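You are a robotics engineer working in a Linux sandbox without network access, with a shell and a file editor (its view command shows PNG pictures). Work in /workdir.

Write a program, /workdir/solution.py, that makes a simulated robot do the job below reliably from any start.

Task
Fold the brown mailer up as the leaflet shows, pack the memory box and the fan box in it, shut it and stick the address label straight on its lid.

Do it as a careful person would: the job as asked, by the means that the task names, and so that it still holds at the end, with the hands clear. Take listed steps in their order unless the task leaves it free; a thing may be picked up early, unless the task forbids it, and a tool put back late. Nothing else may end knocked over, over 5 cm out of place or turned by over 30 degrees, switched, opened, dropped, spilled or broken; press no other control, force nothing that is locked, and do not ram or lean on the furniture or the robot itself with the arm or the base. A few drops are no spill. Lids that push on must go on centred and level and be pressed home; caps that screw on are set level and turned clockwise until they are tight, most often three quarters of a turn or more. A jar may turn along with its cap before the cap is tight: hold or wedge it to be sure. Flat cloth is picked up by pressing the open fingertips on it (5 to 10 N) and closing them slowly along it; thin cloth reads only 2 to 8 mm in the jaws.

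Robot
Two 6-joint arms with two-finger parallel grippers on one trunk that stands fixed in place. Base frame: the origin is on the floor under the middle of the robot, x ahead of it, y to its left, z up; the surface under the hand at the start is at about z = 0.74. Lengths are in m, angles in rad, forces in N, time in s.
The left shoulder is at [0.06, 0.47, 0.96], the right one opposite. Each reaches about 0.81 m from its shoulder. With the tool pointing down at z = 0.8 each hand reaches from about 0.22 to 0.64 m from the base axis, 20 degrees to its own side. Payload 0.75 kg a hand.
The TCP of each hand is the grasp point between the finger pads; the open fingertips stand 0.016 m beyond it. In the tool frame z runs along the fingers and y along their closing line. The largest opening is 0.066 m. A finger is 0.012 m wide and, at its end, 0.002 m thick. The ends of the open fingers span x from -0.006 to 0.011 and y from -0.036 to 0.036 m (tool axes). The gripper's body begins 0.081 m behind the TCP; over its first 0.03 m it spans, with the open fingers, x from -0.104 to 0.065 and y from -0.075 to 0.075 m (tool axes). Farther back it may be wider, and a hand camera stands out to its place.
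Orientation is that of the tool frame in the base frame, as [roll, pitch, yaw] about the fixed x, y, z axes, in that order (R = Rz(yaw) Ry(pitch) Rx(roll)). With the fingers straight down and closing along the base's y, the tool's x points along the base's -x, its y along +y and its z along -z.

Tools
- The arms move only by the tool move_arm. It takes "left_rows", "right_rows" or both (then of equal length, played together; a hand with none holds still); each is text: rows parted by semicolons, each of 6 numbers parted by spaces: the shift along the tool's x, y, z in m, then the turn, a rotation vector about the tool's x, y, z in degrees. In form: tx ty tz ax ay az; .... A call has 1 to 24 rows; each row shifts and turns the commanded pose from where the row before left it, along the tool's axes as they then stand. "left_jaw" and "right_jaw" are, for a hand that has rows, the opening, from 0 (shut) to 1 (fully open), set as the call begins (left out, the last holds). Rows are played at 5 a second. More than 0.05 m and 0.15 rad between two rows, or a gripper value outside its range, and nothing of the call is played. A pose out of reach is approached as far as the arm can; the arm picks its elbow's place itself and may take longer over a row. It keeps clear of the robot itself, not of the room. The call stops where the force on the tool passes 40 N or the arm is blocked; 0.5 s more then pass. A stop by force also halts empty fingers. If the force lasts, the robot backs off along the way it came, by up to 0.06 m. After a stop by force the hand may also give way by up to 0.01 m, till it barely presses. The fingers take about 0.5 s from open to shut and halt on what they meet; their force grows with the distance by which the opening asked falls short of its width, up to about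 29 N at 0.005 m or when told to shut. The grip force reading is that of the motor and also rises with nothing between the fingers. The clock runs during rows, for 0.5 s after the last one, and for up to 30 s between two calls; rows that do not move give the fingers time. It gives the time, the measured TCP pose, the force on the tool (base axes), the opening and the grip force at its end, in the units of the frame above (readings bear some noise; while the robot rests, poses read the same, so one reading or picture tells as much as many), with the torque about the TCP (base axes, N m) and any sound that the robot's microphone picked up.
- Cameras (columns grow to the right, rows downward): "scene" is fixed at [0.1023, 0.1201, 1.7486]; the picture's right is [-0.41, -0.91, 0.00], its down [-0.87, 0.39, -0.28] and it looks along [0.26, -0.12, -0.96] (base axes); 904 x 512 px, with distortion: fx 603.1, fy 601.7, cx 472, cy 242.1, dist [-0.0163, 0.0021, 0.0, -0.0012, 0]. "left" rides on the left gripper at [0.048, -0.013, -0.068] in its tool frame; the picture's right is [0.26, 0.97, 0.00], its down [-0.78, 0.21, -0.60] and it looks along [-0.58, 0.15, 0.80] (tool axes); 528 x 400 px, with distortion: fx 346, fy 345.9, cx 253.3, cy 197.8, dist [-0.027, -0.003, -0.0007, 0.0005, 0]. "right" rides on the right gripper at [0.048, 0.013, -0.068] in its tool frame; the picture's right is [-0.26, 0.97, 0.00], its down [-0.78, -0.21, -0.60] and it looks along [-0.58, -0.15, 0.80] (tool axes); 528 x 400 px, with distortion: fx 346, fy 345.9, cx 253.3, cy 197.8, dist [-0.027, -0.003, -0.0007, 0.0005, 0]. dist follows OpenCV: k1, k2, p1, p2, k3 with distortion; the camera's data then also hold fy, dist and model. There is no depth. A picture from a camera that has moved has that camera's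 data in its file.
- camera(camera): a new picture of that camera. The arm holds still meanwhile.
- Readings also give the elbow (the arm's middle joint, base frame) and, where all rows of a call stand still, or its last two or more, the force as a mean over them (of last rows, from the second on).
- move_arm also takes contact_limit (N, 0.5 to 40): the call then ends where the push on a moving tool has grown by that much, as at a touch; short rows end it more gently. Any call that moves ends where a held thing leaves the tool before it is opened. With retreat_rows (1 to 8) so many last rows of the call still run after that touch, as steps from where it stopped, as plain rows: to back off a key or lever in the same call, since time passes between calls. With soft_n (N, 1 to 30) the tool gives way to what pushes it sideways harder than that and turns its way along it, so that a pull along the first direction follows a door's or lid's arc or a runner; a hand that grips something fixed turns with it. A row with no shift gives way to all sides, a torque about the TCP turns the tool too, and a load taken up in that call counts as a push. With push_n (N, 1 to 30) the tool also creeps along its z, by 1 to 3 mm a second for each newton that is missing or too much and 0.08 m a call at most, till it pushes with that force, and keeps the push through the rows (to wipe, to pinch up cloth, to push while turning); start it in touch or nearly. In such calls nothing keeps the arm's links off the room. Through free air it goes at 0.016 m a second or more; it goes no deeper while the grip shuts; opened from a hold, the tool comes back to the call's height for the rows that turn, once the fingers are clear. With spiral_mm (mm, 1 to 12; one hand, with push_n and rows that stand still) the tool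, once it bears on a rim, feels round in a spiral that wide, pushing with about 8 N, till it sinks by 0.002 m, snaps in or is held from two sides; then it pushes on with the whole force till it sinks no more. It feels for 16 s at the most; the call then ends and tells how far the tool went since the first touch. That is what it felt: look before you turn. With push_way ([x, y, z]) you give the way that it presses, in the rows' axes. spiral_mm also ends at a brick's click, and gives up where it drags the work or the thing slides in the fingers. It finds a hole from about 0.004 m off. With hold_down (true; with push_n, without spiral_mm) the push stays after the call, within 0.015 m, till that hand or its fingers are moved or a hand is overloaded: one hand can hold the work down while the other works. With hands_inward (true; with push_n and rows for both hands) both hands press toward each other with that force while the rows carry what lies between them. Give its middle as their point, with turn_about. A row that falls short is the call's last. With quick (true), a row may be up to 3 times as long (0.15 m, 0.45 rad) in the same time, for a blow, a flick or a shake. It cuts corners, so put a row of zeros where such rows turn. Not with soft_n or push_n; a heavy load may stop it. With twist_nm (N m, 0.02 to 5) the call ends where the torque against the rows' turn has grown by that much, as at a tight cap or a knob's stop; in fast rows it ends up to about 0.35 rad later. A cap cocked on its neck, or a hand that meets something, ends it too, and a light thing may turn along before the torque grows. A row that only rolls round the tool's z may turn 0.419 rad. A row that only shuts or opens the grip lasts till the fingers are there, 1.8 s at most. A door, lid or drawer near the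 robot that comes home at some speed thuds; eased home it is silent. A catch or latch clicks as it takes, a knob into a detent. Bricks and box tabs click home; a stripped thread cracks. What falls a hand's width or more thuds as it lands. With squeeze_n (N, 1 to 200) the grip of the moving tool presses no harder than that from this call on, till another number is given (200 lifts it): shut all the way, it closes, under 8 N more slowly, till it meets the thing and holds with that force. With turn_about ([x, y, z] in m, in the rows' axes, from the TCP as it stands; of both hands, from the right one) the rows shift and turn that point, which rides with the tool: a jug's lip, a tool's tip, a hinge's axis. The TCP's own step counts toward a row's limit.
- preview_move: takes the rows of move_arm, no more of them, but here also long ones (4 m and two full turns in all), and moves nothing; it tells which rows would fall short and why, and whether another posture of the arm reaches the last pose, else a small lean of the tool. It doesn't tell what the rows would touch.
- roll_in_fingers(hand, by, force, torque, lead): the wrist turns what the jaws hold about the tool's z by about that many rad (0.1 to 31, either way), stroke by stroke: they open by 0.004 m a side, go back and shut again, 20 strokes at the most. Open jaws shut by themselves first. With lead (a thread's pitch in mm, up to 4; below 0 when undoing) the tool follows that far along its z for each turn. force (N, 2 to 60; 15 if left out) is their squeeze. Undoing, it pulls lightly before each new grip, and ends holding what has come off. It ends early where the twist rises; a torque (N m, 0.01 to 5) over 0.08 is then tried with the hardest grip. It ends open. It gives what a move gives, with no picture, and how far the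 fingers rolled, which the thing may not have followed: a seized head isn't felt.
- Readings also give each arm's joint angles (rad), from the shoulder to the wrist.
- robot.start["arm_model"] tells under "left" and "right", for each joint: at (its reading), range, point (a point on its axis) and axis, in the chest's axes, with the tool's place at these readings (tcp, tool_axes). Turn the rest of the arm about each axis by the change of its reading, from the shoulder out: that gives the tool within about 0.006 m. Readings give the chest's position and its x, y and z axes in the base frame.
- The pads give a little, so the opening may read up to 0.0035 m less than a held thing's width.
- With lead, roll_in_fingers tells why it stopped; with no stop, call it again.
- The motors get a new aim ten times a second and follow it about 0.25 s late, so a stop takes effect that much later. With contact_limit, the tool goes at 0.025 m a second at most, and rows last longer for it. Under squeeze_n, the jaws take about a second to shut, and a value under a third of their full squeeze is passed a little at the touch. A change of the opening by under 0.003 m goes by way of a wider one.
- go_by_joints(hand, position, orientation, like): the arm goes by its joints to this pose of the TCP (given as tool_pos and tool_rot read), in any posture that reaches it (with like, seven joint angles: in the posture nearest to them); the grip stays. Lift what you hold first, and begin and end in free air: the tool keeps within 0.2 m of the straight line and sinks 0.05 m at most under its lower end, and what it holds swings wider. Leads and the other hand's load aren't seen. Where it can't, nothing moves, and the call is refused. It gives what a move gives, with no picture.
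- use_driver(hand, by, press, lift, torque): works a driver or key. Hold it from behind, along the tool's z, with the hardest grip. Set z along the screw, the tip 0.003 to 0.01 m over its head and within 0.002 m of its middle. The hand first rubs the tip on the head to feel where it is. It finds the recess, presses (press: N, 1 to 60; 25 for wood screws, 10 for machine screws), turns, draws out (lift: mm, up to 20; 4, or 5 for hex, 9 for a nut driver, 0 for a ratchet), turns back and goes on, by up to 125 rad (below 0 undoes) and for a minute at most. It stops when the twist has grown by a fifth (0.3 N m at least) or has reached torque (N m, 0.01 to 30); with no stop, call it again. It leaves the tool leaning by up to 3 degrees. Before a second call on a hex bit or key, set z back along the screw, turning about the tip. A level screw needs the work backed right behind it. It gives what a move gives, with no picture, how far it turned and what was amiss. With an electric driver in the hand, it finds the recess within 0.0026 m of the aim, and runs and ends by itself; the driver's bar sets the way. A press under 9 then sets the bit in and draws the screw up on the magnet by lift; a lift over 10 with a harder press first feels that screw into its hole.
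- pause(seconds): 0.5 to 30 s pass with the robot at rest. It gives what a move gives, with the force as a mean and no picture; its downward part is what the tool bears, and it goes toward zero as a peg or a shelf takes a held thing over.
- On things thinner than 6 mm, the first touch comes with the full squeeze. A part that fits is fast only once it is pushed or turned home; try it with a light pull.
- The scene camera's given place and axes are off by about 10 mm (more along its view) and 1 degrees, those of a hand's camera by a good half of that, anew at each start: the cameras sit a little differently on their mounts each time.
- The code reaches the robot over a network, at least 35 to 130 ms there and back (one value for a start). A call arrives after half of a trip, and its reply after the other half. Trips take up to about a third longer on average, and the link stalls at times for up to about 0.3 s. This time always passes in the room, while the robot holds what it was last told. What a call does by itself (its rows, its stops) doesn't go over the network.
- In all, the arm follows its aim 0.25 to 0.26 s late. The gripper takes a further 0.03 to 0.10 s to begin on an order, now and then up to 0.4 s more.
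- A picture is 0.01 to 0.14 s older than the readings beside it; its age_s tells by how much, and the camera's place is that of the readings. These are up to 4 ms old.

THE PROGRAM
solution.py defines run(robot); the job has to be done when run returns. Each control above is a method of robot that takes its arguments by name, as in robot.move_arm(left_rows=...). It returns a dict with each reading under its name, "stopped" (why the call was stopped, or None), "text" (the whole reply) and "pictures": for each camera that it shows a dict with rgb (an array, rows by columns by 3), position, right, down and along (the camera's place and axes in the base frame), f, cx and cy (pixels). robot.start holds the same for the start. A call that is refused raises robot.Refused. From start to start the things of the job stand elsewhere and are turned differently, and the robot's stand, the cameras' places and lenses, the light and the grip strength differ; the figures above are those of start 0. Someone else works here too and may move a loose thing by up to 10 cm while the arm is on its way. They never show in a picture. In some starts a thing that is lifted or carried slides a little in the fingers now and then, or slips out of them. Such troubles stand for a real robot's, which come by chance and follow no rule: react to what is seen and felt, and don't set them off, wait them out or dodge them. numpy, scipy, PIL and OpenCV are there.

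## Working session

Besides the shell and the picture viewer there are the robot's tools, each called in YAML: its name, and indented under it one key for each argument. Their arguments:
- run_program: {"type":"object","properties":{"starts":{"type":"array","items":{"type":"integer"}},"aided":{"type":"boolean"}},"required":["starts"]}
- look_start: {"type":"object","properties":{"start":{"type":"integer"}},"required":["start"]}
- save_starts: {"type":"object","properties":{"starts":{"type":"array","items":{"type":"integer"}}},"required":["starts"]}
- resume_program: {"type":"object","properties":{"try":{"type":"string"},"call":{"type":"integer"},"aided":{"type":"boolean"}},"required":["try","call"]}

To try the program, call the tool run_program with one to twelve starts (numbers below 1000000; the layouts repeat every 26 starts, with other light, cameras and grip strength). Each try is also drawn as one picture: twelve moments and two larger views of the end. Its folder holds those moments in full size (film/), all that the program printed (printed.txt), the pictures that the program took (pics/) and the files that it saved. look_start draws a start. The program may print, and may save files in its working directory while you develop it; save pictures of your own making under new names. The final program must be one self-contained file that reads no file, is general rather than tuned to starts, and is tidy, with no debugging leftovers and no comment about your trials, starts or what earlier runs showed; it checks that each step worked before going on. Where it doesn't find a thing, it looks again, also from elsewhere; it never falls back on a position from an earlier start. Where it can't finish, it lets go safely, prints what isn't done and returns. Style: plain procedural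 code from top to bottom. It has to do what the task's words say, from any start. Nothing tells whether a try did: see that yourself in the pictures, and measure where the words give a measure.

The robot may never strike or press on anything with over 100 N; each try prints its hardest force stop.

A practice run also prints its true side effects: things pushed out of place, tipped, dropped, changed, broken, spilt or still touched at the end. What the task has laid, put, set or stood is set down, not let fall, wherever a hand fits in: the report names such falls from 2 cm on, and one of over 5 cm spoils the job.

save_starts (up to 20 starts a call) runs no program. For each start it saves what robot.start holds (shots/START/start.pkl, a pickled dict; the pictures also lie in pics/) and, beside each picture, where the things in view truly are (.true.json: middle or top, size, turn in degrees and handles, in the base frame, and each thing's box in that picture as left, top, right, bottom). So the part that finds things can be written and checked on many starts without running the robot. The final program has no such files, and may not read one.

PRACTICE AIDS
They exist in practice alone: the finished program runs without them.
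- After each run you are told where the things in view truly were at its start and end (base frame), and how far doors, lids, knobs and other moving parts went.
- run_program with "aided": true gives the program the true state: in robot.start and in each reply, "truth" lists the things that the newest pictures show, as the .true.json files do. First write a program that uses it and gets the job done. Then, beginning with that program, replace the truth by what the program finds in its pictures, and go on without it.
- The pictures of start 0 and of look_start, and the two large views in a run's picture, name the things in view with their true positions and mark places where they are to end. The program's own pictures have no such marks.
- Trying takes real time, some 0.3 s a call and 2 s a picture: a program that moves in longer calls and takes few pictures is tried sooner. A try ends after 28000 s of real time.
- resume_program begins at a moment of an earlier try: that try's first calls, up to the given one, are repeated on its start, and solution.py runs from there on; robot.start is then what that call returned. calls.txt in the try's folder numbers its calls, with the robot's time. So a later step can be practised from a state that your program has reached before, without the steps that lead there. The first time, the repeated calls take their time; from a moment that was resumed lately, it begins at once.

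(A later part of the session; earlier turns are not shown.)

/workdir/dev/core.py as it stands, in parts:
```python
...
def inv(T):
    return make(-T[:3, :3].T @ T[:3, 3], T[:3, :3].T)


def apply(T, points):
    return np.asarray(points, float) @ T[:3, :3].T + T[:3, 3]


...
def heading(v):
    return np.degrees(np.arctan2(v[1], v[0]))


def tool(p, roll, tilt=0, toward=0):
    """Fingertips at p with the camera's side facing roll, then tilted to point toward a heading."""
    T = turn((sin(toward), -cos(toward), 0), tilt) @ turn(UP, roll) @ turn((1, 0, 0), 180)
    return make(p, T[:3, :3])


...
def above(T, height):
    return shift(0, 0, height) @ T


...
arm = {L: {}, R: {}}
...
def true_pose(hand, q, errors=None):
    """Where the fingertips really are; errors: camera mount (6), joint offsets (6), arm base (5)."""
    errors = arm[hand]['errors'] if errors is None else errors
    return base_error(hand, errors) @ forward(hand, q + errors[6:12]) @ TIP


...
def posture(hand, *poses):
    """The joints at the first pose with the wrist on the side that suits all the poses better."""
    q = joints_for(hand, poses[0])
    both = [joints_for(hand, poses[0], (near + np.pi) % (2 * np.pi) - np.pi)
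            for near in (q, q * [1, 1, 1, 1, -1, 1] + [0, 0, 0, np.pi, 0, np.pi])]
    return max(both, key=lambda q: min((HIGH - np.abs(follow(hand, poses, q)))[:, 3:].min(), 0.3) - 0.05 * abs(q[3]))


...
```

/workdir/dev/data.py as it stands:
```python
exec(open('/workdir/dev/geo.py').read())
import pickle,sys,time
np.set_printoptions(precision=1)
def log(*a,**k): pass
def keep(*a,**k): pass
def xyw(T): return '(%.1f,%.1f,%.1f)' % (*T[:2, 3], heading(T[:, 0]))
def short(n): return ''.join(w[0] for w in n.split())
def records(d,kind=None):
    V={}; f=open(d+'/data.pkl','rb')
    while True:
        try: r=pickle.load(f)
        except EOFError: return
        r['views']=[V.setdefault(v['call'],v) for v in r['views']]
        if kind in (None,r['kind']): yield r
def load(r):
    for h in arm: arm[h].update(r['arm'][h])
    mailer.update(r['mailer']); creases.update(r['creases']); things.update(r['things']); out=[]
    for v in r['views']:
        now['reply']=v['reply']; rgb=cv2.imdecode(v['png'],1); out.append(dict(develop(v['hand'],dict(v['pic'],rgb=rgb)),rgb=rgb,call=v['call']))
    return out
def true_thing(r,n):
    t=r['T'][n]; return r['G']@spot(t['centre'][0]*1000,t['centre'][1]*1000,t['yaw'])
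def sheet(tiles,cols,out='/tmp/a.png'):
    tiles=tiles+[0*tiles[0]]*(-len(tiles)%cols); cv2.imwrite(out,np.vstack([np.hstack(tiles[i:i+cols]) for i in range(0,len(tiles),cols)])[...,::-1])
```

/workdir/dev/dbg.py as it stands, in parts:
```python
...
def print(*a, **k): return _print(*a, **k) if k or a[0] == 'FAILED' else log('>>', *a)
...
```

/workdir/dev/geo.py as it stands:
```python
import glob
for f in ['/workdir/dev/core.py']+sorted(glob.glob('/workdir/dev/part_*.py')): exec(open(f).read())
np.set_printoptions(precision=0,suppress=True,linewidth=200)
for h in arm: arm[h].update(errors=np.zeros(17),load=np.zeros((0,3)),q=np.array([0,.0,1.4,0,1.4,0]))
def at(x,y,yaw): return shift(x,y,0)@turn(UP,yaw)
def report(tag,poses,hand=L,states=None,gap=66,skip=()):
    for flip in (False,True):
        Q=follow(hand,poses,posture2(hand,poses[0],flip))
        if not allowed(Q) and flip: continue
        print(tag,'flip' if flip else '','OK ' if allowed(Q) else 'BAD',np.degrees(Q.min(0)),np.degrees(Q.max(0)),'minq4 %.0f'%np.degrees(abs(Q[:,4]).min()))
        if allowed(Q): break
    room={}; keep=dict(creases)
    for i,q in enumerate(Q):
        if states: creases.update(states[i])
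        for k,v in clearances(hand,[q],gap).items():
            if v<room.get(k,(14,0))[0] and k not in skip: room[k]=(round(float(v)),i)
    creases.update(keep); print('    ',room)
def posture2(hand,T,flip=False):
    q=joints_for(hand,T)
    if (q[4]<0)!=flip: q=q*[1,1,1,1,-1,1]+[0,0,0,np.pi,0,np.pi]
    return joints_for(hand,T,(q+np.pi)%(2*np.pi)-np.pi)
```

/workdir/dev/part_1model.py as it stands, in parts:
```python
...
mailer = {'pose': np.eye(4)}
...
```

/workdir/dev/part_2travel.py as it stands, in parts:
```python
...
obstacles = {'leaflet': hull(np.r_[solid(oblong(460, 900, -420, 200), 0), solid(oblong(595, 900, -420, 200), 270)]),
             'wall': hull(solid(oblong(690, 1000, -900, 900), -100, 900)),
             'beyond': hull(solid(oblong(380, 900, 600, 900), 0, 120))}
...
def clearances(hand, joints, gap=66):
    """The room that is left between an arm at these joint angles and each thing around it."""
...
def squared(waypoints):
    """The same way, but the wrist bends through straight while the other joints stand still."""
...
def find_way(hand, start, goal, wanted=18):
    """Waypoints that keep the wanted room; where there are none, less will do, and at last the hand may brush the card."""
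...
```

```bash
cd /workdir && cat > /tmp/r.py <<'E'
import sys; sys.path.insert(0,'/workdir/dev')
from data import *
st=pickle.load(open('/workdir/runs/071_start152/state_pack.pkl','rb')); obstacles.update(st[5])
for r in records('/workdir/runs/071_start152','track'):
    if r['calls']==606:
        v=load(r); mailer['pose']=r['found'][1]
        point=(81,-8,74); p = apply(mailer['pose'], point)
        way = heading(-point[0] * mailer['pose'][:, 0]); T=tool(p, way + 180, 69, way)
        g=posture(R,above(T,30)); W=squared(find_way(R,arm[R]['q'],g))
        for a,b in zip(W,W[1:]):
            c=clearances(R,np.linspace(a,b,30),60)
            print(np.degrees(b), apply(inv(mailer['pose']),true_pose(R,b)[:3,3]), {k:round(float(x)) for k,x in c.items() if x<45})
E
python3 /tmp/r.py; cat runs/071_start152/printed.txt | head; grep -h "held r(8" runs/071*/log.txt runs/068*/log.txt | cut -c1-110 | head -40
```

```text
[ 24.8 -12.  123.6  -1.7  68.9   8.1] [600.5   0.7 200. ] {}
[ 49.2  26.4  88.5 -64.7  11.5  60.1] [234.  167.7 229.3] {}
[ 49.2  26.4  88.5 -64.7 -11.5  60.1] [176.2 114.6 264.7] {}
[ 57.9  40.2  76.  -87.2 -24.6  78.7] [ 81.  -8. 200.] {'lid': 29, 'tuck': 23, 'right wing': 34}
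[ 57.8  50.4  77.  -64.8 -27.7  53.8] [ 81.  -8. 104.] {'front': 30, 'back': 33, 'lid': 34, 'tuck': 37, 'right front ear': 33, 'right back ear': 33, 'right outer': 31, 'right top': 30, 'right inner': 32, 'right wing': 0}
FAILED shut
  #609 held r(80,-10,75)e(-1,-1,-2)F(2,-3,22)w60.6 rt=94 ri=86
  #651 held r(89,-8,76)e(-1,2,0)F(-5,1,21)w60.9 t=57
  #745 held r(80,-9,73)e(-1,-1,-1)F(-2,0,22)w60.2 rt=93 ri=87
  #789 held r(89,-10,75)e(1,0,-5)F(-0,-1,19)w60.2 t=59
  #602 held r(84,-6,73)e(2,2,-5)F(-3,-1,18)w59.9 rt=95 ri=86
  #645 held r(88,-11,74)e(0,2,-4)F(-7,3,18)w59.9 M(1,4,3)t0 l=-4 t=56
  #625 held r(83,-6,73)e(1,-0,-2)F(-6,3,18)w59.9 rt=94 ri=86
  #695 held r(80,-7,73)e(-1,1,-1)F(-6,2,20)w59.9 rt=94 ri=86
  #742 held r(89,-11,75)e(0,2,-2)F(-6,3,20)w60.0 M(-0,2,3)t0 t=57
  #630 held r(84,-9,69)e(2,-0,-4)F(-5,3,19)w60.2 M(-0,32,13)t2 l=20 rt=94 ri=86
  #678 held r(82,-6,73)e(-1,-0,-1)F(-9,2,19)w59.9 M(-3,2,1)t2 l=19 lt=92
  #630 held r(81,-10,73)e(-0,-2,-4)F(-4,3,18)w59.7 rt=95 ri=86
  #618 held r(82,-9,72)e(1,1,-3)F(0,1,20)w59.7 rt=93 ri=88
  #614 held r(84,-6,70)e(1,0,-8)F(-10,3,16)w60.8 M(1,31,12)t1 l=22 rt=90 ri=90
  #619 held r(83,-10,71)e(1,-0,-4)F(2,-1,22)w60.6 M(-0,27,10)t0 l=18 rt=94 ri=86
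  #666 held r(81,-9,74)e(1,0,-3)F(-2,0,20)w59.6 M(-4,1,1)t1 b=91 l=17 lt=91 li=88
  #720 held r(82,-9,72)e(-0,0,-2)F(-4,0,19)w60.3 l=0 rt=95 ri=86
  #767 held r(89,-11,73)e(1,-1,-5)F(-6,3,19)w60.3 M(0,3,3)t0 t=58
  #733 held r(84,-4,73)e(1,0,-2)F(-2,-0,21)w59.9 rt=94 ri=87
  #596 held r(81,-7,74)e(-1,-1,-2)F(-8,3,19)w60.3 rt=94 ri=87
  #558 held r(80,-9,73)e(-1,-1,-3)F(-5,1,18)w60.0 rt=95 ri=85
  #693 held r(82,-5,73)e(0,2,-1)F(-6,2,19)w60.3 rt=95 ri=85
  #586 held r(82,-8,72)e(1,-1,-4)F(-0,0,22)w59.9 rt=94 ri=87
  #744 held r(81,-9,74)e(0,1,-3)F(-6,3,19)w60.1 rt=95 ri=86
  #609 held r(81,-6,73)e(-0,-0,-2)F(-1,-1,22)w59.6 rt=94 ri=87
  #625 held r(82,-7,73)e(0,1,-2)F(-3,-0,20)w59.6 rt=94 ri=86
```

```bash
cd /workdir && sed -n '/MARK fold_right_wing/,/MARK peel/p' runs/071_start153/log.txt | cut -c1-170 | grep -v "took\|off(" | head -50; ls runs/071_start153/film
```

```text
MARK fold_right_wing 459 clock 1004 cpu 71 pics 68
#477 look 0.82 0.8s moved (-0.1,-0.3,-0.4) err (-0.2,0.7,0.0)t0 
  #480 seen fan box 0.88 (394.9,-17.7,61.0) err (-0.1,-1.2,0.4) z11 t0
  #502 set fan box l(1,-2,19)e(1,-1,-0)F(0,-3,4)w50.5 M(-1,-5,1)t0
#511 look 0.83 0.8s moved (-1.5,-4.7,0.9) err (-0.1,0.8,-0.1)t0 
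  #514 seen fan box 0.78 (445.3,397.7,108.1) err (0.1,-0.4,0.5) z14 t0
#530 look 0.81 0.8s moved (-1.3,-7.2,0.2) err (0.1,0.5,0.1)t0 
  #533 seen fan box 0.89 (436.0,398.3,110.5) err (-0.3,0.1,0.9) z14 t0
  #537 seen memory box 0.85 (496.0,-49.5,-89.5) err (2.7,0.2,-0.1) z8 t0
  #554 set memory box r(305,-237,9)e(-1,-1,0)F(0,-0,2)w44.6
  #560 seen memory box 0.78 (314.0,32.0,-89.5) err (1.5,1.7,0.9) z8 t0
  #583 set memory box l(2,-3,40)e(1,2,-0)F(-2,-1,3)w43.9
#593 look 0.83 0.4s moved (0.3,0.4,-0.1) err (0.3,0.8,-0.0)t0 
  #596 seen memory box 0.73 (433.2,396.5,-71.4) err (-1.1,-0.5,0.1) z33 t0
MARK pack 597 clock 1217 cpu 77 pics 87
#610 look 0.89 0.8s moved (-1.5,-1.8,0.4) err (1.2,1.7,-0.2)t0 
  #619 held r(83,-10,71)e(1,-0,-4)F(2,-1,22)w60.6 M(-0,27,10)t0 l=18 rt=94 ri=86
left wing ease 26 -30
  #623 left wing bent l(-105,38,143)e(-7,3,2)F(-5,5,-2)w0.2 M(-0,27,10)t0 lw=9
  #630 left wing l(-36,59,128)e(1,0,-0)F(-1,0,3)w19.2 M(-1,20,14)t0 l=21 lw=2
#641 look 0.78 1.3s moved (0.4,19.1,15.4) err (1.0,0.4,0.2)t0 b=87/91 l=27/20 lw=5 
#658 look 0.80 0.9s moved (0.5,5.7,0.2) err (1.2,0.9,-0.3)t0 l=21/14 lw=5/-1 
  #666 held r(81,-9,74)e(1,0,-3)F(-2,0,20)w59.6 M(-4,1,1)t1 b=91 l=17 lt=91 li=88
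left wing ease 21 -50
  #672 left wing bent l(-98,5,123)e(-0,-1,-2)F(0,6,0)w1.7 M(-2,1,0)t1 lw=64
  #681 left wing l(-34,35,122)e(3,0,-1)F(0,-4,2)w19.8 lw=164
#692 look 0.81 0.9s moved (-0.8,0.3,1.0) err (0.5,0.2,-0.4)t0 lw=95/95 
tuck ease 10 -45
  #696 tuck bent l(-56,-12,157)e(0,-2,0)F(-2,-2,8)w2.1 M(0,3,-2)t0 t=95 lw=95 rw=99
#706 look 0.80 1.6s moved (1.5,4.1,-1.5) err (0.2,1.1,0.2)t0 t=54/55 rw=95/99 
  #714 held r(90,-13,74)e(-0,-1,-2)F(2,-1,24)w60.0 M(-5,0,2)t0 t=55 rw=94
#720 look 0.79 0.8s moved (-4.5,1.1,1.3) err (1.0,0.8,-0.5)t0 
  #728 held r(92,-8,75)e(1,2,-3)F(0,-1,21)w59.9
#734 look 0.81 0.4s moved (-0.2,-0.1,0.1) err (0.8,0.7,-0.3)t0 
  #736 (16,75,33) l(-21,23,172)e(-1,2,1)F(-0,0,5)w50.3 t=64
  #737 (16,92,36) l(-21,19,162)e(-1,1,1)F(-1,-2,7)w50.6 l=22 t=85
  #738 (28,104,42) l(-19,1,143)e(1,1,5)F(2,4,3)w50.8 l=35 t=97
  #741 (45,112,42) l(-18,-11,114)e(4,2,4)F(3,7,2)w51.9 l=41 t=115
  #745 (55,113,42) l(-19,-17,101)e(4,4,5)F(5,5,0)w48.4 M(-2,-2,1)t0 l=50 t=122
  #748 (65,109,42) l(-19,-23,87)e(2,3,1)F(2,1,4)w49.2 M(-4,-6,3)t0 l=59
  #749 on lid l(-19,-25,92)e(1,4,2)F(-2,-3,4)w49.2 M(-4,-6,3)t0
  #751 down l(-20,-30,72)e(0,4,-2)F(1,2,7)w50.8 M(-4,-7,3)t0 b=86 l=96 t=83
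#760 look 0.86 1.3s moved (-4.1,-5.8,3.6) err (1.2,1.3,0.3)t0 l=84/88 t=90/89 lw=90/95 
MARK shut 761 clock 1547 cpu 89 pics 103
#774 look 0.84 0.8s moved (-2.3,1.7,-4.0) err (1.2,-0.0,-0.6)t0 lw=90/95 
MARK push_to_labelling 775 clock 1576 cpu 91 pics 105
  #780 seen feeder 0.69 (438.0,-220.3,-100.5) err (2.0,-0.1,-0.1) z75 t0
peel 119.99999999999999 55 36 10
  #793 label gripped r(376,-105,93)e(4,6,7)F(4,1,8)w0.4 l=88 t=89
  #808 hover r(27,-30,134)e(-2,-3,-2)F(-6,4,-2)w0.4 label(20.3,3.6,-0.0)z111 t33
00_0s.png
01_51s.png
02_95s.png
03_155s.png
04_262s.png
05_406s.png
06_572s.png
07_747s.png
08_929s.png
09_1142s.png
10_1412s.png
11_1731s.png
```

```bash
cd /workdir && sed -n '/MARK fold_right_wing/,/MARK pack/p' runs/071_start139/log.txt | cut -c1-170 | head -30; cat dev/part_5boxes.py
```

```text
MARK fold_right_wing 510 clock 1106 cpu 59 pics 77
#529 look 0.79 0.8s moved (-1.7,-0.4,0.3) err (0.6,0.6,-0.1)t0 
  #532 seen fan box 0.89 (339.1,-0.5,29.0) err (0.4,-0.7,-0.4) z11 t0
  #535 seen fan box 0.59 off(2.0,-0.0,0.0) err (2.4,-0.7,-0.4) z11 t0
  #545 took fan box l(342,-233,4)e(-2,-3,-4)F(11,2,-0)w49.9 rw=95
  #550 seen fan box 0.62 off(-2.0,-2.0,-2.0) err (-0.4,0.7,-1.8) z100 t8
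  #553 set fan box l(0,-5,17)e(0,1,1)F(-2,-2,3)w49.9 M(-1,-4,0)t0
#562 look 0.84 0.8s moved (-0.5,-11.2,0.4) err (0.7,-0.2,0.3)t0 
  #565 seen fan box 0.82 (438.5,399.2,-71.2) err (1.1,0.8,-0.6) z14 t0
#581 look 0.88 0.7s moved (-1.6,-12.7,0.5) err (0.5,-0.7,0.8)t0 
  #584 seen fan box 0.86 (427.4,396.8,-69.3) err (1.2,-0.3,0.3) z14 t0
#596 look 0.90 0.4s moved (0.1,-0.6,-0.2) err (0.2,0.1,0.4)t0 
  !! 599 {'stopped': 'stopped in row 7 (left hand): the force on the tool passed its limit at 40 N (the readings are from after the '}
>> Trying again: stopped in row 7 (left hand): the force on the tool passed its limit at 40 N (the readings are from after the stop); the commanded pose is now the measur
#609 look 0.77 0.8s moved (-0.3,0.0,-0.5) err (-0.1,3.2,0.9)t0 
  #612 seen fan box 0.85 (447.6,400.2,-71.3) err (0.7,-0.0,0.3) z14 t0
  #617 seen memory box 0.85 (518.7,-31.1,-108.0) err (0.1,0.7,-0.4) z8 t0
  #620 seen memory box 0.35 off(0.0,0.0,0.0) err (0.1,0.7,-0.4) z8 t0
  #629 took memory box r(446,-76,8)e(-1,-2,-2)F(4,-9,2)w44.0 M(0,-3,-1)t0 f=89
  #636 set memory box r(328,-250,6)e(2,-1,-2)F(-0,0,3)w44.0 M(0,-3,-1)t0
  #642 seen memory box 0.72 (311.0,27.0,-89.5) err (0.2,0.3,0.1) z8 t0
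  #645 seen memory box 0.43 off(-2.0,0.0,-0.0) err (-1.8,0.3,0.1) z8 t0
  #652 took memory box l(311,-245,5)e(-1,-0,-1)F(2,1,2)w44.1 M(0,-3,-1)t0
  #656 seen memory box 0.40 off(2.0,0.0,0.0) err (1.1,1.5,0.6) z98 t9
  #662 set memory box l(2,-6,39)e(-1,-1,-1)F(-3,-4,2)w44.1 M(0,-3,-1)t0
#672 look 0.84 0.3s moved (0.2,-3.0,-0.3) err (0.1,0.2,0.6)t0 
  #675 seen memory box 0.58 (440.3,396.2,-71.7) err (-1.2,0.4,-0.1) z33 t0
MARK pack 676 clock 1378 cpu 68 pics 101


# ---------------------------------------------------------------- carrying the boxes

def easy(hand, T, name):
    return posture(hand, T)[4] > 0 and ease(hand, [behind(T, 45), T], 66, [name, 'other arm']) > 2


# Where a box is hard to get at, the jaws may stand a little turned or leaning; they bring it into line as they shut.
SLANTS = [np.eye(4), turn(UP, 10), turn(UP, -10), *[shift(0, 0, 3) @ turn((1, 0, 0), lean, (0, 0, 10)) for lean in (7, -7)],
          turn(UP, 20), turn(UP, -20)]
HOLDS = [tool((along, 0, 6), roll, tilt) for along in (0, 18, -18) for tilt in (0, 15, -15, 32, -32, 48, -48) for roll in (0, 180)]
MIDDLE = spot(310, 30, 0)


def grasps(hand, name, pose, holds=HOLDS, slants=SLANTS):
    """The ways in which a hand can take a box across its width: the box's slant, and the hand in the box's frame."""
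    return ((slant, hold) for slant in slants for hold in holds if easy(hand, pose @ slant @ hold, name))


def packing_hold(name, pose):
    """A hold that fits into the tray and keeps the left arm well off the upright lid, if there is one."""
    return next((hold for _, hold in grasps(L, name, pose, HOLDS[:6], SLANTS[:1])
                 if min(map(clearances(L, [posture(L, pose @ hold)]).get, ('lid', 'tuck'))) > 28), None)


def confirm(hand, name, pose, within):
    """Checks in the hand's own picture that a box is where it is thought to be."""
    views, turns = [picture(hand)], np.arange(-6, 7, 2)
    score, seen = match(views, name, pose, (30, 4), turns, 2)
    seen_thing(name, score, seen, views, pose)
    return score > max(0.13, 0.7 * match(views, name, pose, 30, turns, 2)[0]) and apart(pose, seen) < within


def in_hand(hand, name):
    return abs(width(hand) - np.ptp(SHAPES[name][:, 1])) < 5


def take_box(hand, name, slant, hold):
    T = things[name] @ slant @ hold
    travel(hand, behind(T, 45), 66)
    if not confirm(hand, name, things[name], 15):
        raise Failed('the %s is not where it was' % name)
    settle(hand, behind(T, 27), 1.5)
    move(hand, behind(aim(hand), -27), step=7)
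    if apply(inv(T), where(hand)[:3, 3])[2] < -7:
        raise Failed('the fingers do not get round the ' + name)
    settle(hand, T, 2)
    grip(hand, 0)
    tell('took ' + name, [hand])
    if not in_hand(hand, name):
        raise Failed('the %s is not in the hand' % name)
    move(hand, above(T, 22), step=8)
    arm[hand]['load'] = apply(inv(hold), SHAPES[name])


def set_down(hand, name, hold, place):
    arm[hand]['load'] = np.zeros((0, 3))
    note(name, above(level(place), place[2, 3]))
    settle(hand, above(place @ hold, 6))
    move(hand, above(aim(hand), -6), step=3)
    tell('set ' + name, [hand])
    grip(hand, width(hand) + 8)
    move(hand, behind(aim(hand), 45), step=12)


def bring_box(hand, name, slant, hold, pose, exactly=False):
    """Takes a box through the air to a pose. If it does not get there it is laid back, to be taken afresh."""
    lying = things[name]
    take_box(hand, name, slant, hold)
    with suppress(Failed):
        travel(hand, pose @ hold)
        if in_hand(hand, name) and (not exactly or confirm(hand, name, where(hand) @ inv(hold), 10)):
            return
    if in_hand(hand, name):
        travel(hand, above(lying @ slant @ hold, 30))
        set_down(hand, name, hold, lying @ slant)
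        note(name, lying)
    raise Failed('the %s slipped in the fingers' % name)


def free_places(name):
    """Places on the table where a box keeps off all else, beginning with those that both hands reach best."""
    taken = [planes for key, planes in obstacles.items() if key != name]
    taken += [planes @ inv(placed(key)) for key, planes in BODIES.items()]
    grid = [(x, y) for x in range(250, 580, 15) for y in range(-330, 160, 15)]
    for x, y in sorted(grid, key=lambda p: apart(shift(*p, 0), MIDDLE)):
        for yaw in (90, 60, 120, 30, 150, 0):
            points = apply(spot(x, y, yaw), SHAPES[name])
            on_table = np.all(np.abs(apply(inv(things['table']), points))[:, :2] < TABLE_HALF)
            if on_table and all(outside(points, planes).min() > 22 for planes in taken):
                yield spot(x, y, yaw)


def shift_box(hand, name, suits):
    """Lays a box at the first free place that suits and that the hand can bring it to; tells whether there is one."""
    if any(grasps(hand, name, things[name])) and not locate(hand, name):
        return True
    ways = list(grasps(hand, name, things[name]))
    ways = [way for i, way in enumerate(ways) if not any(way[1] is hold for _, hold in ways[:i])]
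    for place in filter(suits, islice(free_places(name), 600 if ways else 0)):
        for (slant, hold), end in product(ways, (place, place @ turn(UP, 180))):
            if easy(hand, end @ hold, name):
                bring_box(hand, name, slant, hold, above(end, 22))
                set_down(hand, name, hold, end)
                return True
    return False
```

```bash
cd /workdir && cat > /tmp/r.py <<'E'
import pickle,glob,os
for d in sorted(glob.glob('/workdir/runs/071*')+glob.glob('/workdir/runs/068*')):
    out=[]
    for s in ('shut','stick_label'):
        f=d+'/state_%s.pkl'%s
        if not os.path.exists(f): continue
        T=pickle.load(open(f,'rb'))[1]['T']
        g=lambda n:T['brown mailer '+n]['now']
        out.append(' '.join('%s=%.1f'%(k,g(n)) for k,n in (('f','front wall'),('b','back wall'),('l','lid'),('t','tuck flap'),('lw','left lid wing'),('rw','right lid wing')))+' sum %.1f'%(g('back wall')+g('lid')))
    if out: print(d[-12:],' | '.join(out))
E
python3 /tmp/r.py; grep -h "tuck bent\| down l" runs/071*/log.txt | cut -c1-120
```

```text
068_start110 f=85.3 b=88.1 l=94.3 t=84.9 lw=95.6 rw=93.3 sum 182.4 | f=85.6 b=87.6 l=94.8 t=84.4 lw=95.5 rw=93.2 sum 182.4
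068_start112 f=85.3 b=86.5 l=95.5 t=83.6 lw=94.7 rw=91.1 sum 182.0 | f=85.6 b=86.9 l=95.5 t=83.6 lw=94.7 rw=91.1 sum 182.4
/068_start79 f=85.3 b=87.7 l=94.7 t=84.5 lw=95.2 rw=95.8 sum 182.4 | f=85.3 b=87.7 l=94.7 t=84.5 lw=95.1 rw=95.7 sum 182.4
/068_start85 f=85.3 b=91.1 l=91.3 t=88.2 lw=90.4 rw=94.1 sum 182.4 | f=85.8 b=91.1 l=91.3 t=88.3 lw=90.3 rw=93.9 sum 182.4
/068_start91 f=85.3 b=87.1 l=95.0 t=84.1 lw=94.9 rw=96.3 sum 182.1 | f=85.2 b=86.9 l=95.5 t=83.6 lw=94.8 rw=96.1 sum 182.4
/068_start92 f=85.2 b=87.3 l=94.7 t=84.4 lw=95.5 rw=95.1 sum 182.0 | f=85.1 b=86.9 l=95.5 t=83.6 lw=95.4 rw=94.9 sum 182.4
/068_start93 f=85.3 b=87.1 l=95.2 t=83.9 lw=95.2 rw=94.1 sum 182.3 | f=85.2 b=87.1 l=95.2 t=83.9 lw=95.2 rw=94.0 sum 182.3
/068_start96 f=85.3 b=86.2 l=89.5 t=89.9 lw=94.7 rw=94.6 sum 175.7 | f=85.1 b=91.1 l=91.3 t=88.2 lw=94.7 rw=94.5 sum 182.4
/068_start97 f=85.3 b=88.6 l=93.3 t=85.9 lw=95.1 rw=93.7 sum 181.9 | f=85.3 b=88.6 l=93.8 t=85.5 lw=95.0 rw=93.7 sum 182.4
071_start133 f=85.2 b=88.2 l=82.9 t=93.5 lw=94.6 rw=100.7 sum 171.1 | f=85.2 b=88.3 l=94.1 t=85.2 lw=94.5 rw=96.1 sum 182.4
071_start134 f=85.2 b=87.7 l=87.0 t=92.0 lw=94.5 rw=94.5 sum 174.7 | f=85.1 b=91.1 l=91.3 t=88.2 lw=94.5 rw=94.3 sum 182.4
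071_start135 f=85.3 b=89.4 l=90.8 t=88.3 lw=95.9 rw=94.5 sum 180.2 | f=85.1 b=89.3 l=93.1 t=86.3 lw=95.8 rw=94.4 sum 182.4
071_start138 f=85.3 b=86.1 l=93.8 t=85.5 lw=93.7 rw=92.9 sum 179.9 | f=85.3 b=88.6 l=93.8 t=85.5 lw=93.7 rw=92.8 sum 182.4
071_start139 f=88.5 b=89.9 l=92.5 t=87.0 lw=94.3 rw=95.0 sum 182.4 | f=88.6 b=89.9 l=92.5 t=87.0 lw=94.3 rw=94.9 sum 182.4
071_start146 f=85.3 b=88.8 l=93.6 t=85.7 lw=95.0 rw=94.3 sum 182.4 | f=85.4 b=88.5 l=93.9 t=85.4 lw=94.9 rw=94.2 sum 182.4
071_start147 f=85.2 b=91.1 l=89.5 t=89.9 lw=94.6 rw=94.6 sum 180.6 | f=85.3 b=91.1 l=91.3 t=88.2 lw=94.6 rw=94.5 sum 182.4
071_start150 f=85.2 b=87.2 l=94.7 t=84.5 lw=95.5 rw=95.9 sum 181.9 | f=85.1 b=87.6 l=94.7 t=84.4 lw=95.4 rw=95.8 sum 182.3
071_start153 f=85.2 b=86.6 l=88.5 t=89.1 lw=94.6 rw=93.9 sum 175.1 | f=85.4 b=86.6 l=91.4 t=87.1 lw=94.5 rw=93.7 sum 178.0
  #634 tuck bent l(-57,31,176)e(-1,-2,1)F(-0,-4,7)w2.1 t=98 lw=95
  #673 down l(-19,-33,84)e(1,2,9)F(1,-3,26)w47.4 l=83 t=94
  #771 tuck bent l(-56,51,178)e(0,5,-0)F(-0,2,7)w1.6 t=101 lw=95
  #825 down l(-17,-33,78)e(3,2,4)F(3,1,6)w49.4 l=86 t=93
  #628 tuck bent l(-55,31,177)e(1,-3,2)F(-0,-4,6)w2.0 t=97 lw=96
  #670 down l(-19,-32,76)e(1,3,1)F(1,0,5)w49.5 l=90 t=89
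  #651 tuck bent l(-54,35,177)e(2,-1,1)F(0,-4,7)w1.7 t=99 lw=94
  #693 down l(-20,-33,74)e(0,2,-1)F(1,0,5)w49.8 l=92 t=87
  #723 tuck bent l(-56,29,176)e(0,-1,1)F(1,-3,7)w1.6 t=99 lw=95
  #763 down l(-19,-33,72)e(1,1,-2)F(2,2,9)w49.6 l=92 t=87
  #707 tuck bent l(-57,-14,156)e(-1,-2,-1)F(-2,-3,7)w2.1 M(1,3,-1)t0 t=95 lw=96 rw=98
  #758 down l(-22,-35,72)e(-2,-1,-2)F(3,0,7)w49.3 l=94 t=86
  #657 tuck bent l(-55,39,178)e(1,0,2)F(-0,-2,5)w1.8 M(2,2,-2)t0 t=98 lw=95
  #705 down l(-19,-33,76)e(1,1,2)F(2,2,6)w49.5 M(-4,-1,1)t0 l=88 t=91
  #645 tuck bent l(-54,45,179)e(2,-1,2)F(1,1,6)w1.9 t=98 lw=96
  #684 down l(-21,-35,72)e(-1,-0,-2)F(-0,0,4)w49.9 l=95 t=84
  #696 tuck bent l(-56,-12,157)e(0,-2,0)F(-2,-2,8)w2.1 M(0,3,-2)t0 t=95 lw=95 rw=99
  #751 down l(-20,-30,72)e(0,4,-2)F(1,2,7)w50.8 M(-4,-7,3)t0 b=86 l=96 t=83
```

```bash
cd /workdir && grep -h "ear l" runs/071*/log.txt runs/068*/log.txt | grep "M(" | grep -v "left front" | sed -E 's/l\([^)]*\)//' | cut -c1-110 | head -20; sed -n 1,160p dev/part_4find.py
```

```text
  #344 right back ear e(2,-0,1)F(2,-10,-6)w0.1 M(-2,-0,-0)t2 rbe=145
  #226 left back ear e(-1,2,-2)F(-1,4,-5)w0.0 M(1,-0,-0)t2 b=77 lbe=147 lo=-1
  #216 left back ear e(-3,2,1)F(-3,6,-5)w0.0 M(1,-2,-0)t2 b=77 lbe=146
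  #413 right back ear e(2,-1,-0)F(3,-8,-4)w0.0 M(-1,1,-1)t2 rbe=142
  #260 left back ear e(-1,1,0)F(-3,4,-4)w0.2 M(1,-1,0)t2 f=81 b=78 lbe=146
  #236 left back ear e(-4,2,-0)F(-4,4,-5)w0.0 M(1,-1,-0)t2 f=80 b=78 lbe=145
  #389 right back ear e(2,-2,1)F(2,-8,-4)w0.3 M(-0,-0,-1)t2 lt=92 li=88 rbe=142
  #280 left back ear e(-2,1,1)F(-2,5,-4)w0.0 M(0,-1,-0)t2 b=77 lbe=145 rbe=-6
  #223 left back ear e(-2,2,0)F(-3,4,-5)w0.2 M(1,-1,0)t2 f=81 b=78 lbe=144
  #381 right back ear e(1,-2,-0)F(3,-10,-4)w0.0 M(-1,-1,-1)t2 rbe=144
  #334 left back ear e(-2,2,2)F(-2,4,-4)w0.0 M(1,-1,-0)t2 b=78 lbe=145 lo=-1 rbe=-15
  #474 right back ear e(1,-2,0)F(3,-9,-4)w0.2 M(-0,1,0)t2 lt=91 li=90 rbe=141
  #492 right front ear e(3,1,-0)F(2,-1,3)w0.3 M(2,1,-0)t1 lt=94 li=86 rfe=150 rbe=84
  #215 left back ear e(-1,1,-1)F(-2,4,-5)w0.0 M(-0,0,0)t2 f=82 b=78 lbe=146
  #349 right back ear e(1,-3,0)F(2,-6,-4)w0.0 M(-0,0,-0)t2 rbe=143
  #366 right front ear e(1,-1,-1)F(2,-0,3)w0.1 M(3,2,-0)t1 rfe=154 rbe=84
  #352 right back ear e(1,-2,1)F(2,-8,-5)w0.1 M(-0,-0,-0)t2 rbe=144
  #485 right front ear e(1,1,-3)F(1,-2,3)w0.3 M(3,0,0)t1 lt=95 li=85 rfe=152 rbe=85
  #347 right back ear e(2,-3,-0)F(3,-10,-5)w0.0 M(-2,1,-0)t2 rbe=139
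  #359 right front ear e(2,-1,-3)F(2,-1,2)w0.1 M(1,2,0)t1 lt=94 li=86 rfe=154 rbe=83


# ---------------------------------------------------------------- learning the arms' errors on the flat blank

SPREAD = np.array([5] * 3 + [0.01] * 3 + [0.04] * 6 + [4] * 3 + [0.005] * 2)


def sight(view):
    """Finds the camera's pose over the blank from one picture, with weights that tell how sure it is."""
    def moved(x):
        return make(C[:3, 3] + x[:3], spin(x[3:] / 200) @ C[:3, :3])

    C = inv(match([view], 'blank', mailer['pose'], 90, np.arange(-12, 13, 3), 6)[1]) @ camera(view)
    for reach in (20, 16, 12, 7, 4, 3, 2):
        pairs = edges(view, inv(C), FLAT, reach)
        fit = least_squares(lambda x: np.r_[misfit(view, inv(moved(x)), FLAT, pairs), x * reach / 90], np.zeros(6),
                            loss='soft_l1', f_scale=reach / 8, max_nfev=12)
        C = moved(fit.x)
    doubt = 4 * np.linalg.inv(fit.jac.T @ fit.jac) + 0.04 * np.eye(6)
    view.update(over=C, weights=np.linalg.cholesky(np.linalg.inv(doubt)).T)
    log('%d/%d' % (np.sum(np.abs(fit.fun) < 1), view['sought']), end=' '); keep('sight', [view])
    return np.sum(np.abs(fit.fun) < 1) > max(70, 0.6 * view['sought'])


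def fit_errors(views):
    """Takes on the arms' errors and the blank's pose that agree best with the sightings; tells how far each is off."""
    def residuals(x):
        errors, M = {L: x[3:20] * SPREAD, R: x[20:] * SPREAD}, inv(mailer['pose'] @ spot(*x[:3]))
        parts = [x[:3] / 200, x[3:]]
        for view in views:
            C = M @ camera(view, errors[view['hand']])
            parts.append(view['weights'] @ np.r_[(C - view['over'])[:3, 3], 200 * spin_of(C @ inv(view['over']))])
        return np.concatenate(parts)

    fit = least_squares(residuals, np.r_[0, 0, 0, arm[L]['errors'] / SPREAD, arm[R]['errors'] / SPREAD], max_nfev=12)
    arm[L]['errors'], arm[R]['errors'] = fit.x[3:20] * SPREAD, fit.x[20:] * SPREAD
    mailer['pose'] = mailer['pose'] @ spot(*fit.x[:3])
    return np.linalg.norm(fit.fun[37:].reshape(-1, 6), axis=1)


def varied_views(hand, count):
    """Poses that show much of the blank, with the joints as unlike as can be; the steepest view comes first."""
    options = viewpoints(hand, apply(mailer['pose'], np.vstack(list(SLABS.values()))), (330, 500 if hand == L else 680), 55, 90)
    if not options:
        raise Failed('the %s hand finds no place to look at the blank from' % hand)
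    joints = np.array([q for _, q in options]) * (2, 2, 2, 1.5, 1.5, 0.7)
    chosen = [np.argmin([(T @ mount(hand))[2, 2] for T, _ in options])]
    while len(chosen) < count:
        chosen.append(np.linalg.norm(joints[:, None] - joints[chosen], axis=2).min(1).argmax())
    return [options[i][0] for i in chosen[:1] + sorted(chosen[1:], key=lambda i: joints[i, 5])]


def area(x, y, half):
    return solid([(x + a, y + b) for a in np.linspace(-half, half, 5) for b in np.linspace(-half, half, 5)], 0)


def find_blank():
    views = []
    for x, y in ((430, 320), (430, 200), (430, 450), (540, 320), (330, 320), (430, 60)):
        views.append(view_of(L, area(x, y, 260), (470, 540), 15))
        for chosen in (views[-1:], views):
            mailer['pose'] = match(chosen, 'blank', spot(420, 300, 0), 300, np.arange(0, 360, 4), 8)[1]
            if sight(views[-1]):
                fit_errors(views[-1:])
                return
    raise Failed('the blank is not seen')


def calibrate():
    for _ in range(3):
        park(R)
        find_blank()
        views = []
        for hand in (L, R):
            park(OTHER[hand])
            for T in varied_views(hand, 10):
                view = view_from(hand, T)
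                if sight(view):
                    views.append(view)
                    if sum(view['hand'] == hand for view in views) < 3:
                        fit_errors(views)
        while min(sum(view['hand'] == hand for view in views) for hand in arm) >= 7:
            off = fit_errors(views)
            log('  off', off)
            if off.max() < 7:
                return views
            views.pop(off.argmax())
    raise Failed('the pictures of the blank do not agree')


# ---------------------------------------------------------------- finding the other things

BOXES = ('memory box', 'fan box')
SHAPES = {'memory box': skin((-70, 70), (-23, 23), (0, 17)),
          'fan box': skin((-48, 48), (-26, 26), (0, 22)),
          'feeder': skin((-60, 60), (-33, 85), (0, 75)),
          'leaflet': np.r_[solid(oblong(-210, 210, 0, 195), 0), solid(oblong(-210, 210, 130, 195), 265)]}
things = {}


def note(name, pose):
    things[name] = pose
    obstacles[name] = hull(apply(pose, SHAPES[name]))


def find_leaflet(views):
    """The leaflet's foot gives its distance and turn; its leaning sheet, how far it reaches to the sides."""
    _, foot = match(views, 'leaflet', things['table'] @ spot(40, -240, -90), (18, 75), np.arange(-15, 15.1, 1.5), 3)
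    score, sheet = match(views, 'leaflet', foot @ turn((1, 0, 0), 62), (54, 15), [0], 3)
    return score, foot @ shift((inv(foot) @ sheet)[0, 3], 0, 0)


def survey(*names):
    """Looks over the table until all these things are found."""
    names = list(names)
    for hand, places in ((R, [(470, 60), (450, -90), (420, -240)]), (L, [(440, 100), (430, 260), (400, 450)]),
                         (R, [(330, 0), (540, -60), (330, -220), (500, -340)])):
        park(OTHER[hand])
        places = places + (things['table'][:2, 3] - (500, 130)) / 2
        views = [view_of(hand, area(x, y, 170), (380, 450), 15) for x, y in places]
        for name in names[:]:
            score, pose = find_leaflet(views) if name == 'leaflet' else search(views, name, spot(430, places[1][1], 0), 360)
            seen_thing(name, score, pose, views)
            if score > LOOKS[name][1]:
                note(name, pose)
                names.remove(name)
        if not names:
            return
    raise Failed('not found: ' + ', '.join(names))


def locate(hand, name):
    """Looks straight down on a thing; tells whether it still lies where it was thought to."""
    park(OTHER[hand])
    before = things[name]
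    view = view_of(hand, apply(before, 1.3 * SHAPES[name]), (230, 280), 8)
    score, pose = search([view], name, before, 40, 30)
    seen_thing(name, score, pose, [view])
    if score > LOOKS[name][1]:
        note(name, pose)
        return apart(before, pose) < 25
    survey(name)
    return False


def find_mailer():
    views = calibrate()
    score, things['table'] = match(views, 'table', spot(500, 160, 0), 140, np.arange(-6, 7), 5)
    log('table %.2f' % score, xyw(things['table']))
    if score < LOOKS['table'][1]:
        raise Failed('the edges of the table are not seen')
    obstacles['beyond'] = hull(apply(things['table'], solid(oblong(-62, 300, 545, 800), 0, 125)))
    obstacles['wall'] = hull(apply(things['table'], solid(oblong(255, 600, -900, 900), -100, 900)))
    inside = silhouette(views[0], inv(views[0]['over']), FLAT) * views[0]['seen'] > 0
    mailer['brown'] = np.median(views[0]['brown'][inside])
    mailer['frame'] = shrunk(views[3])


def find_things():
    survey(*SHAPES)
```

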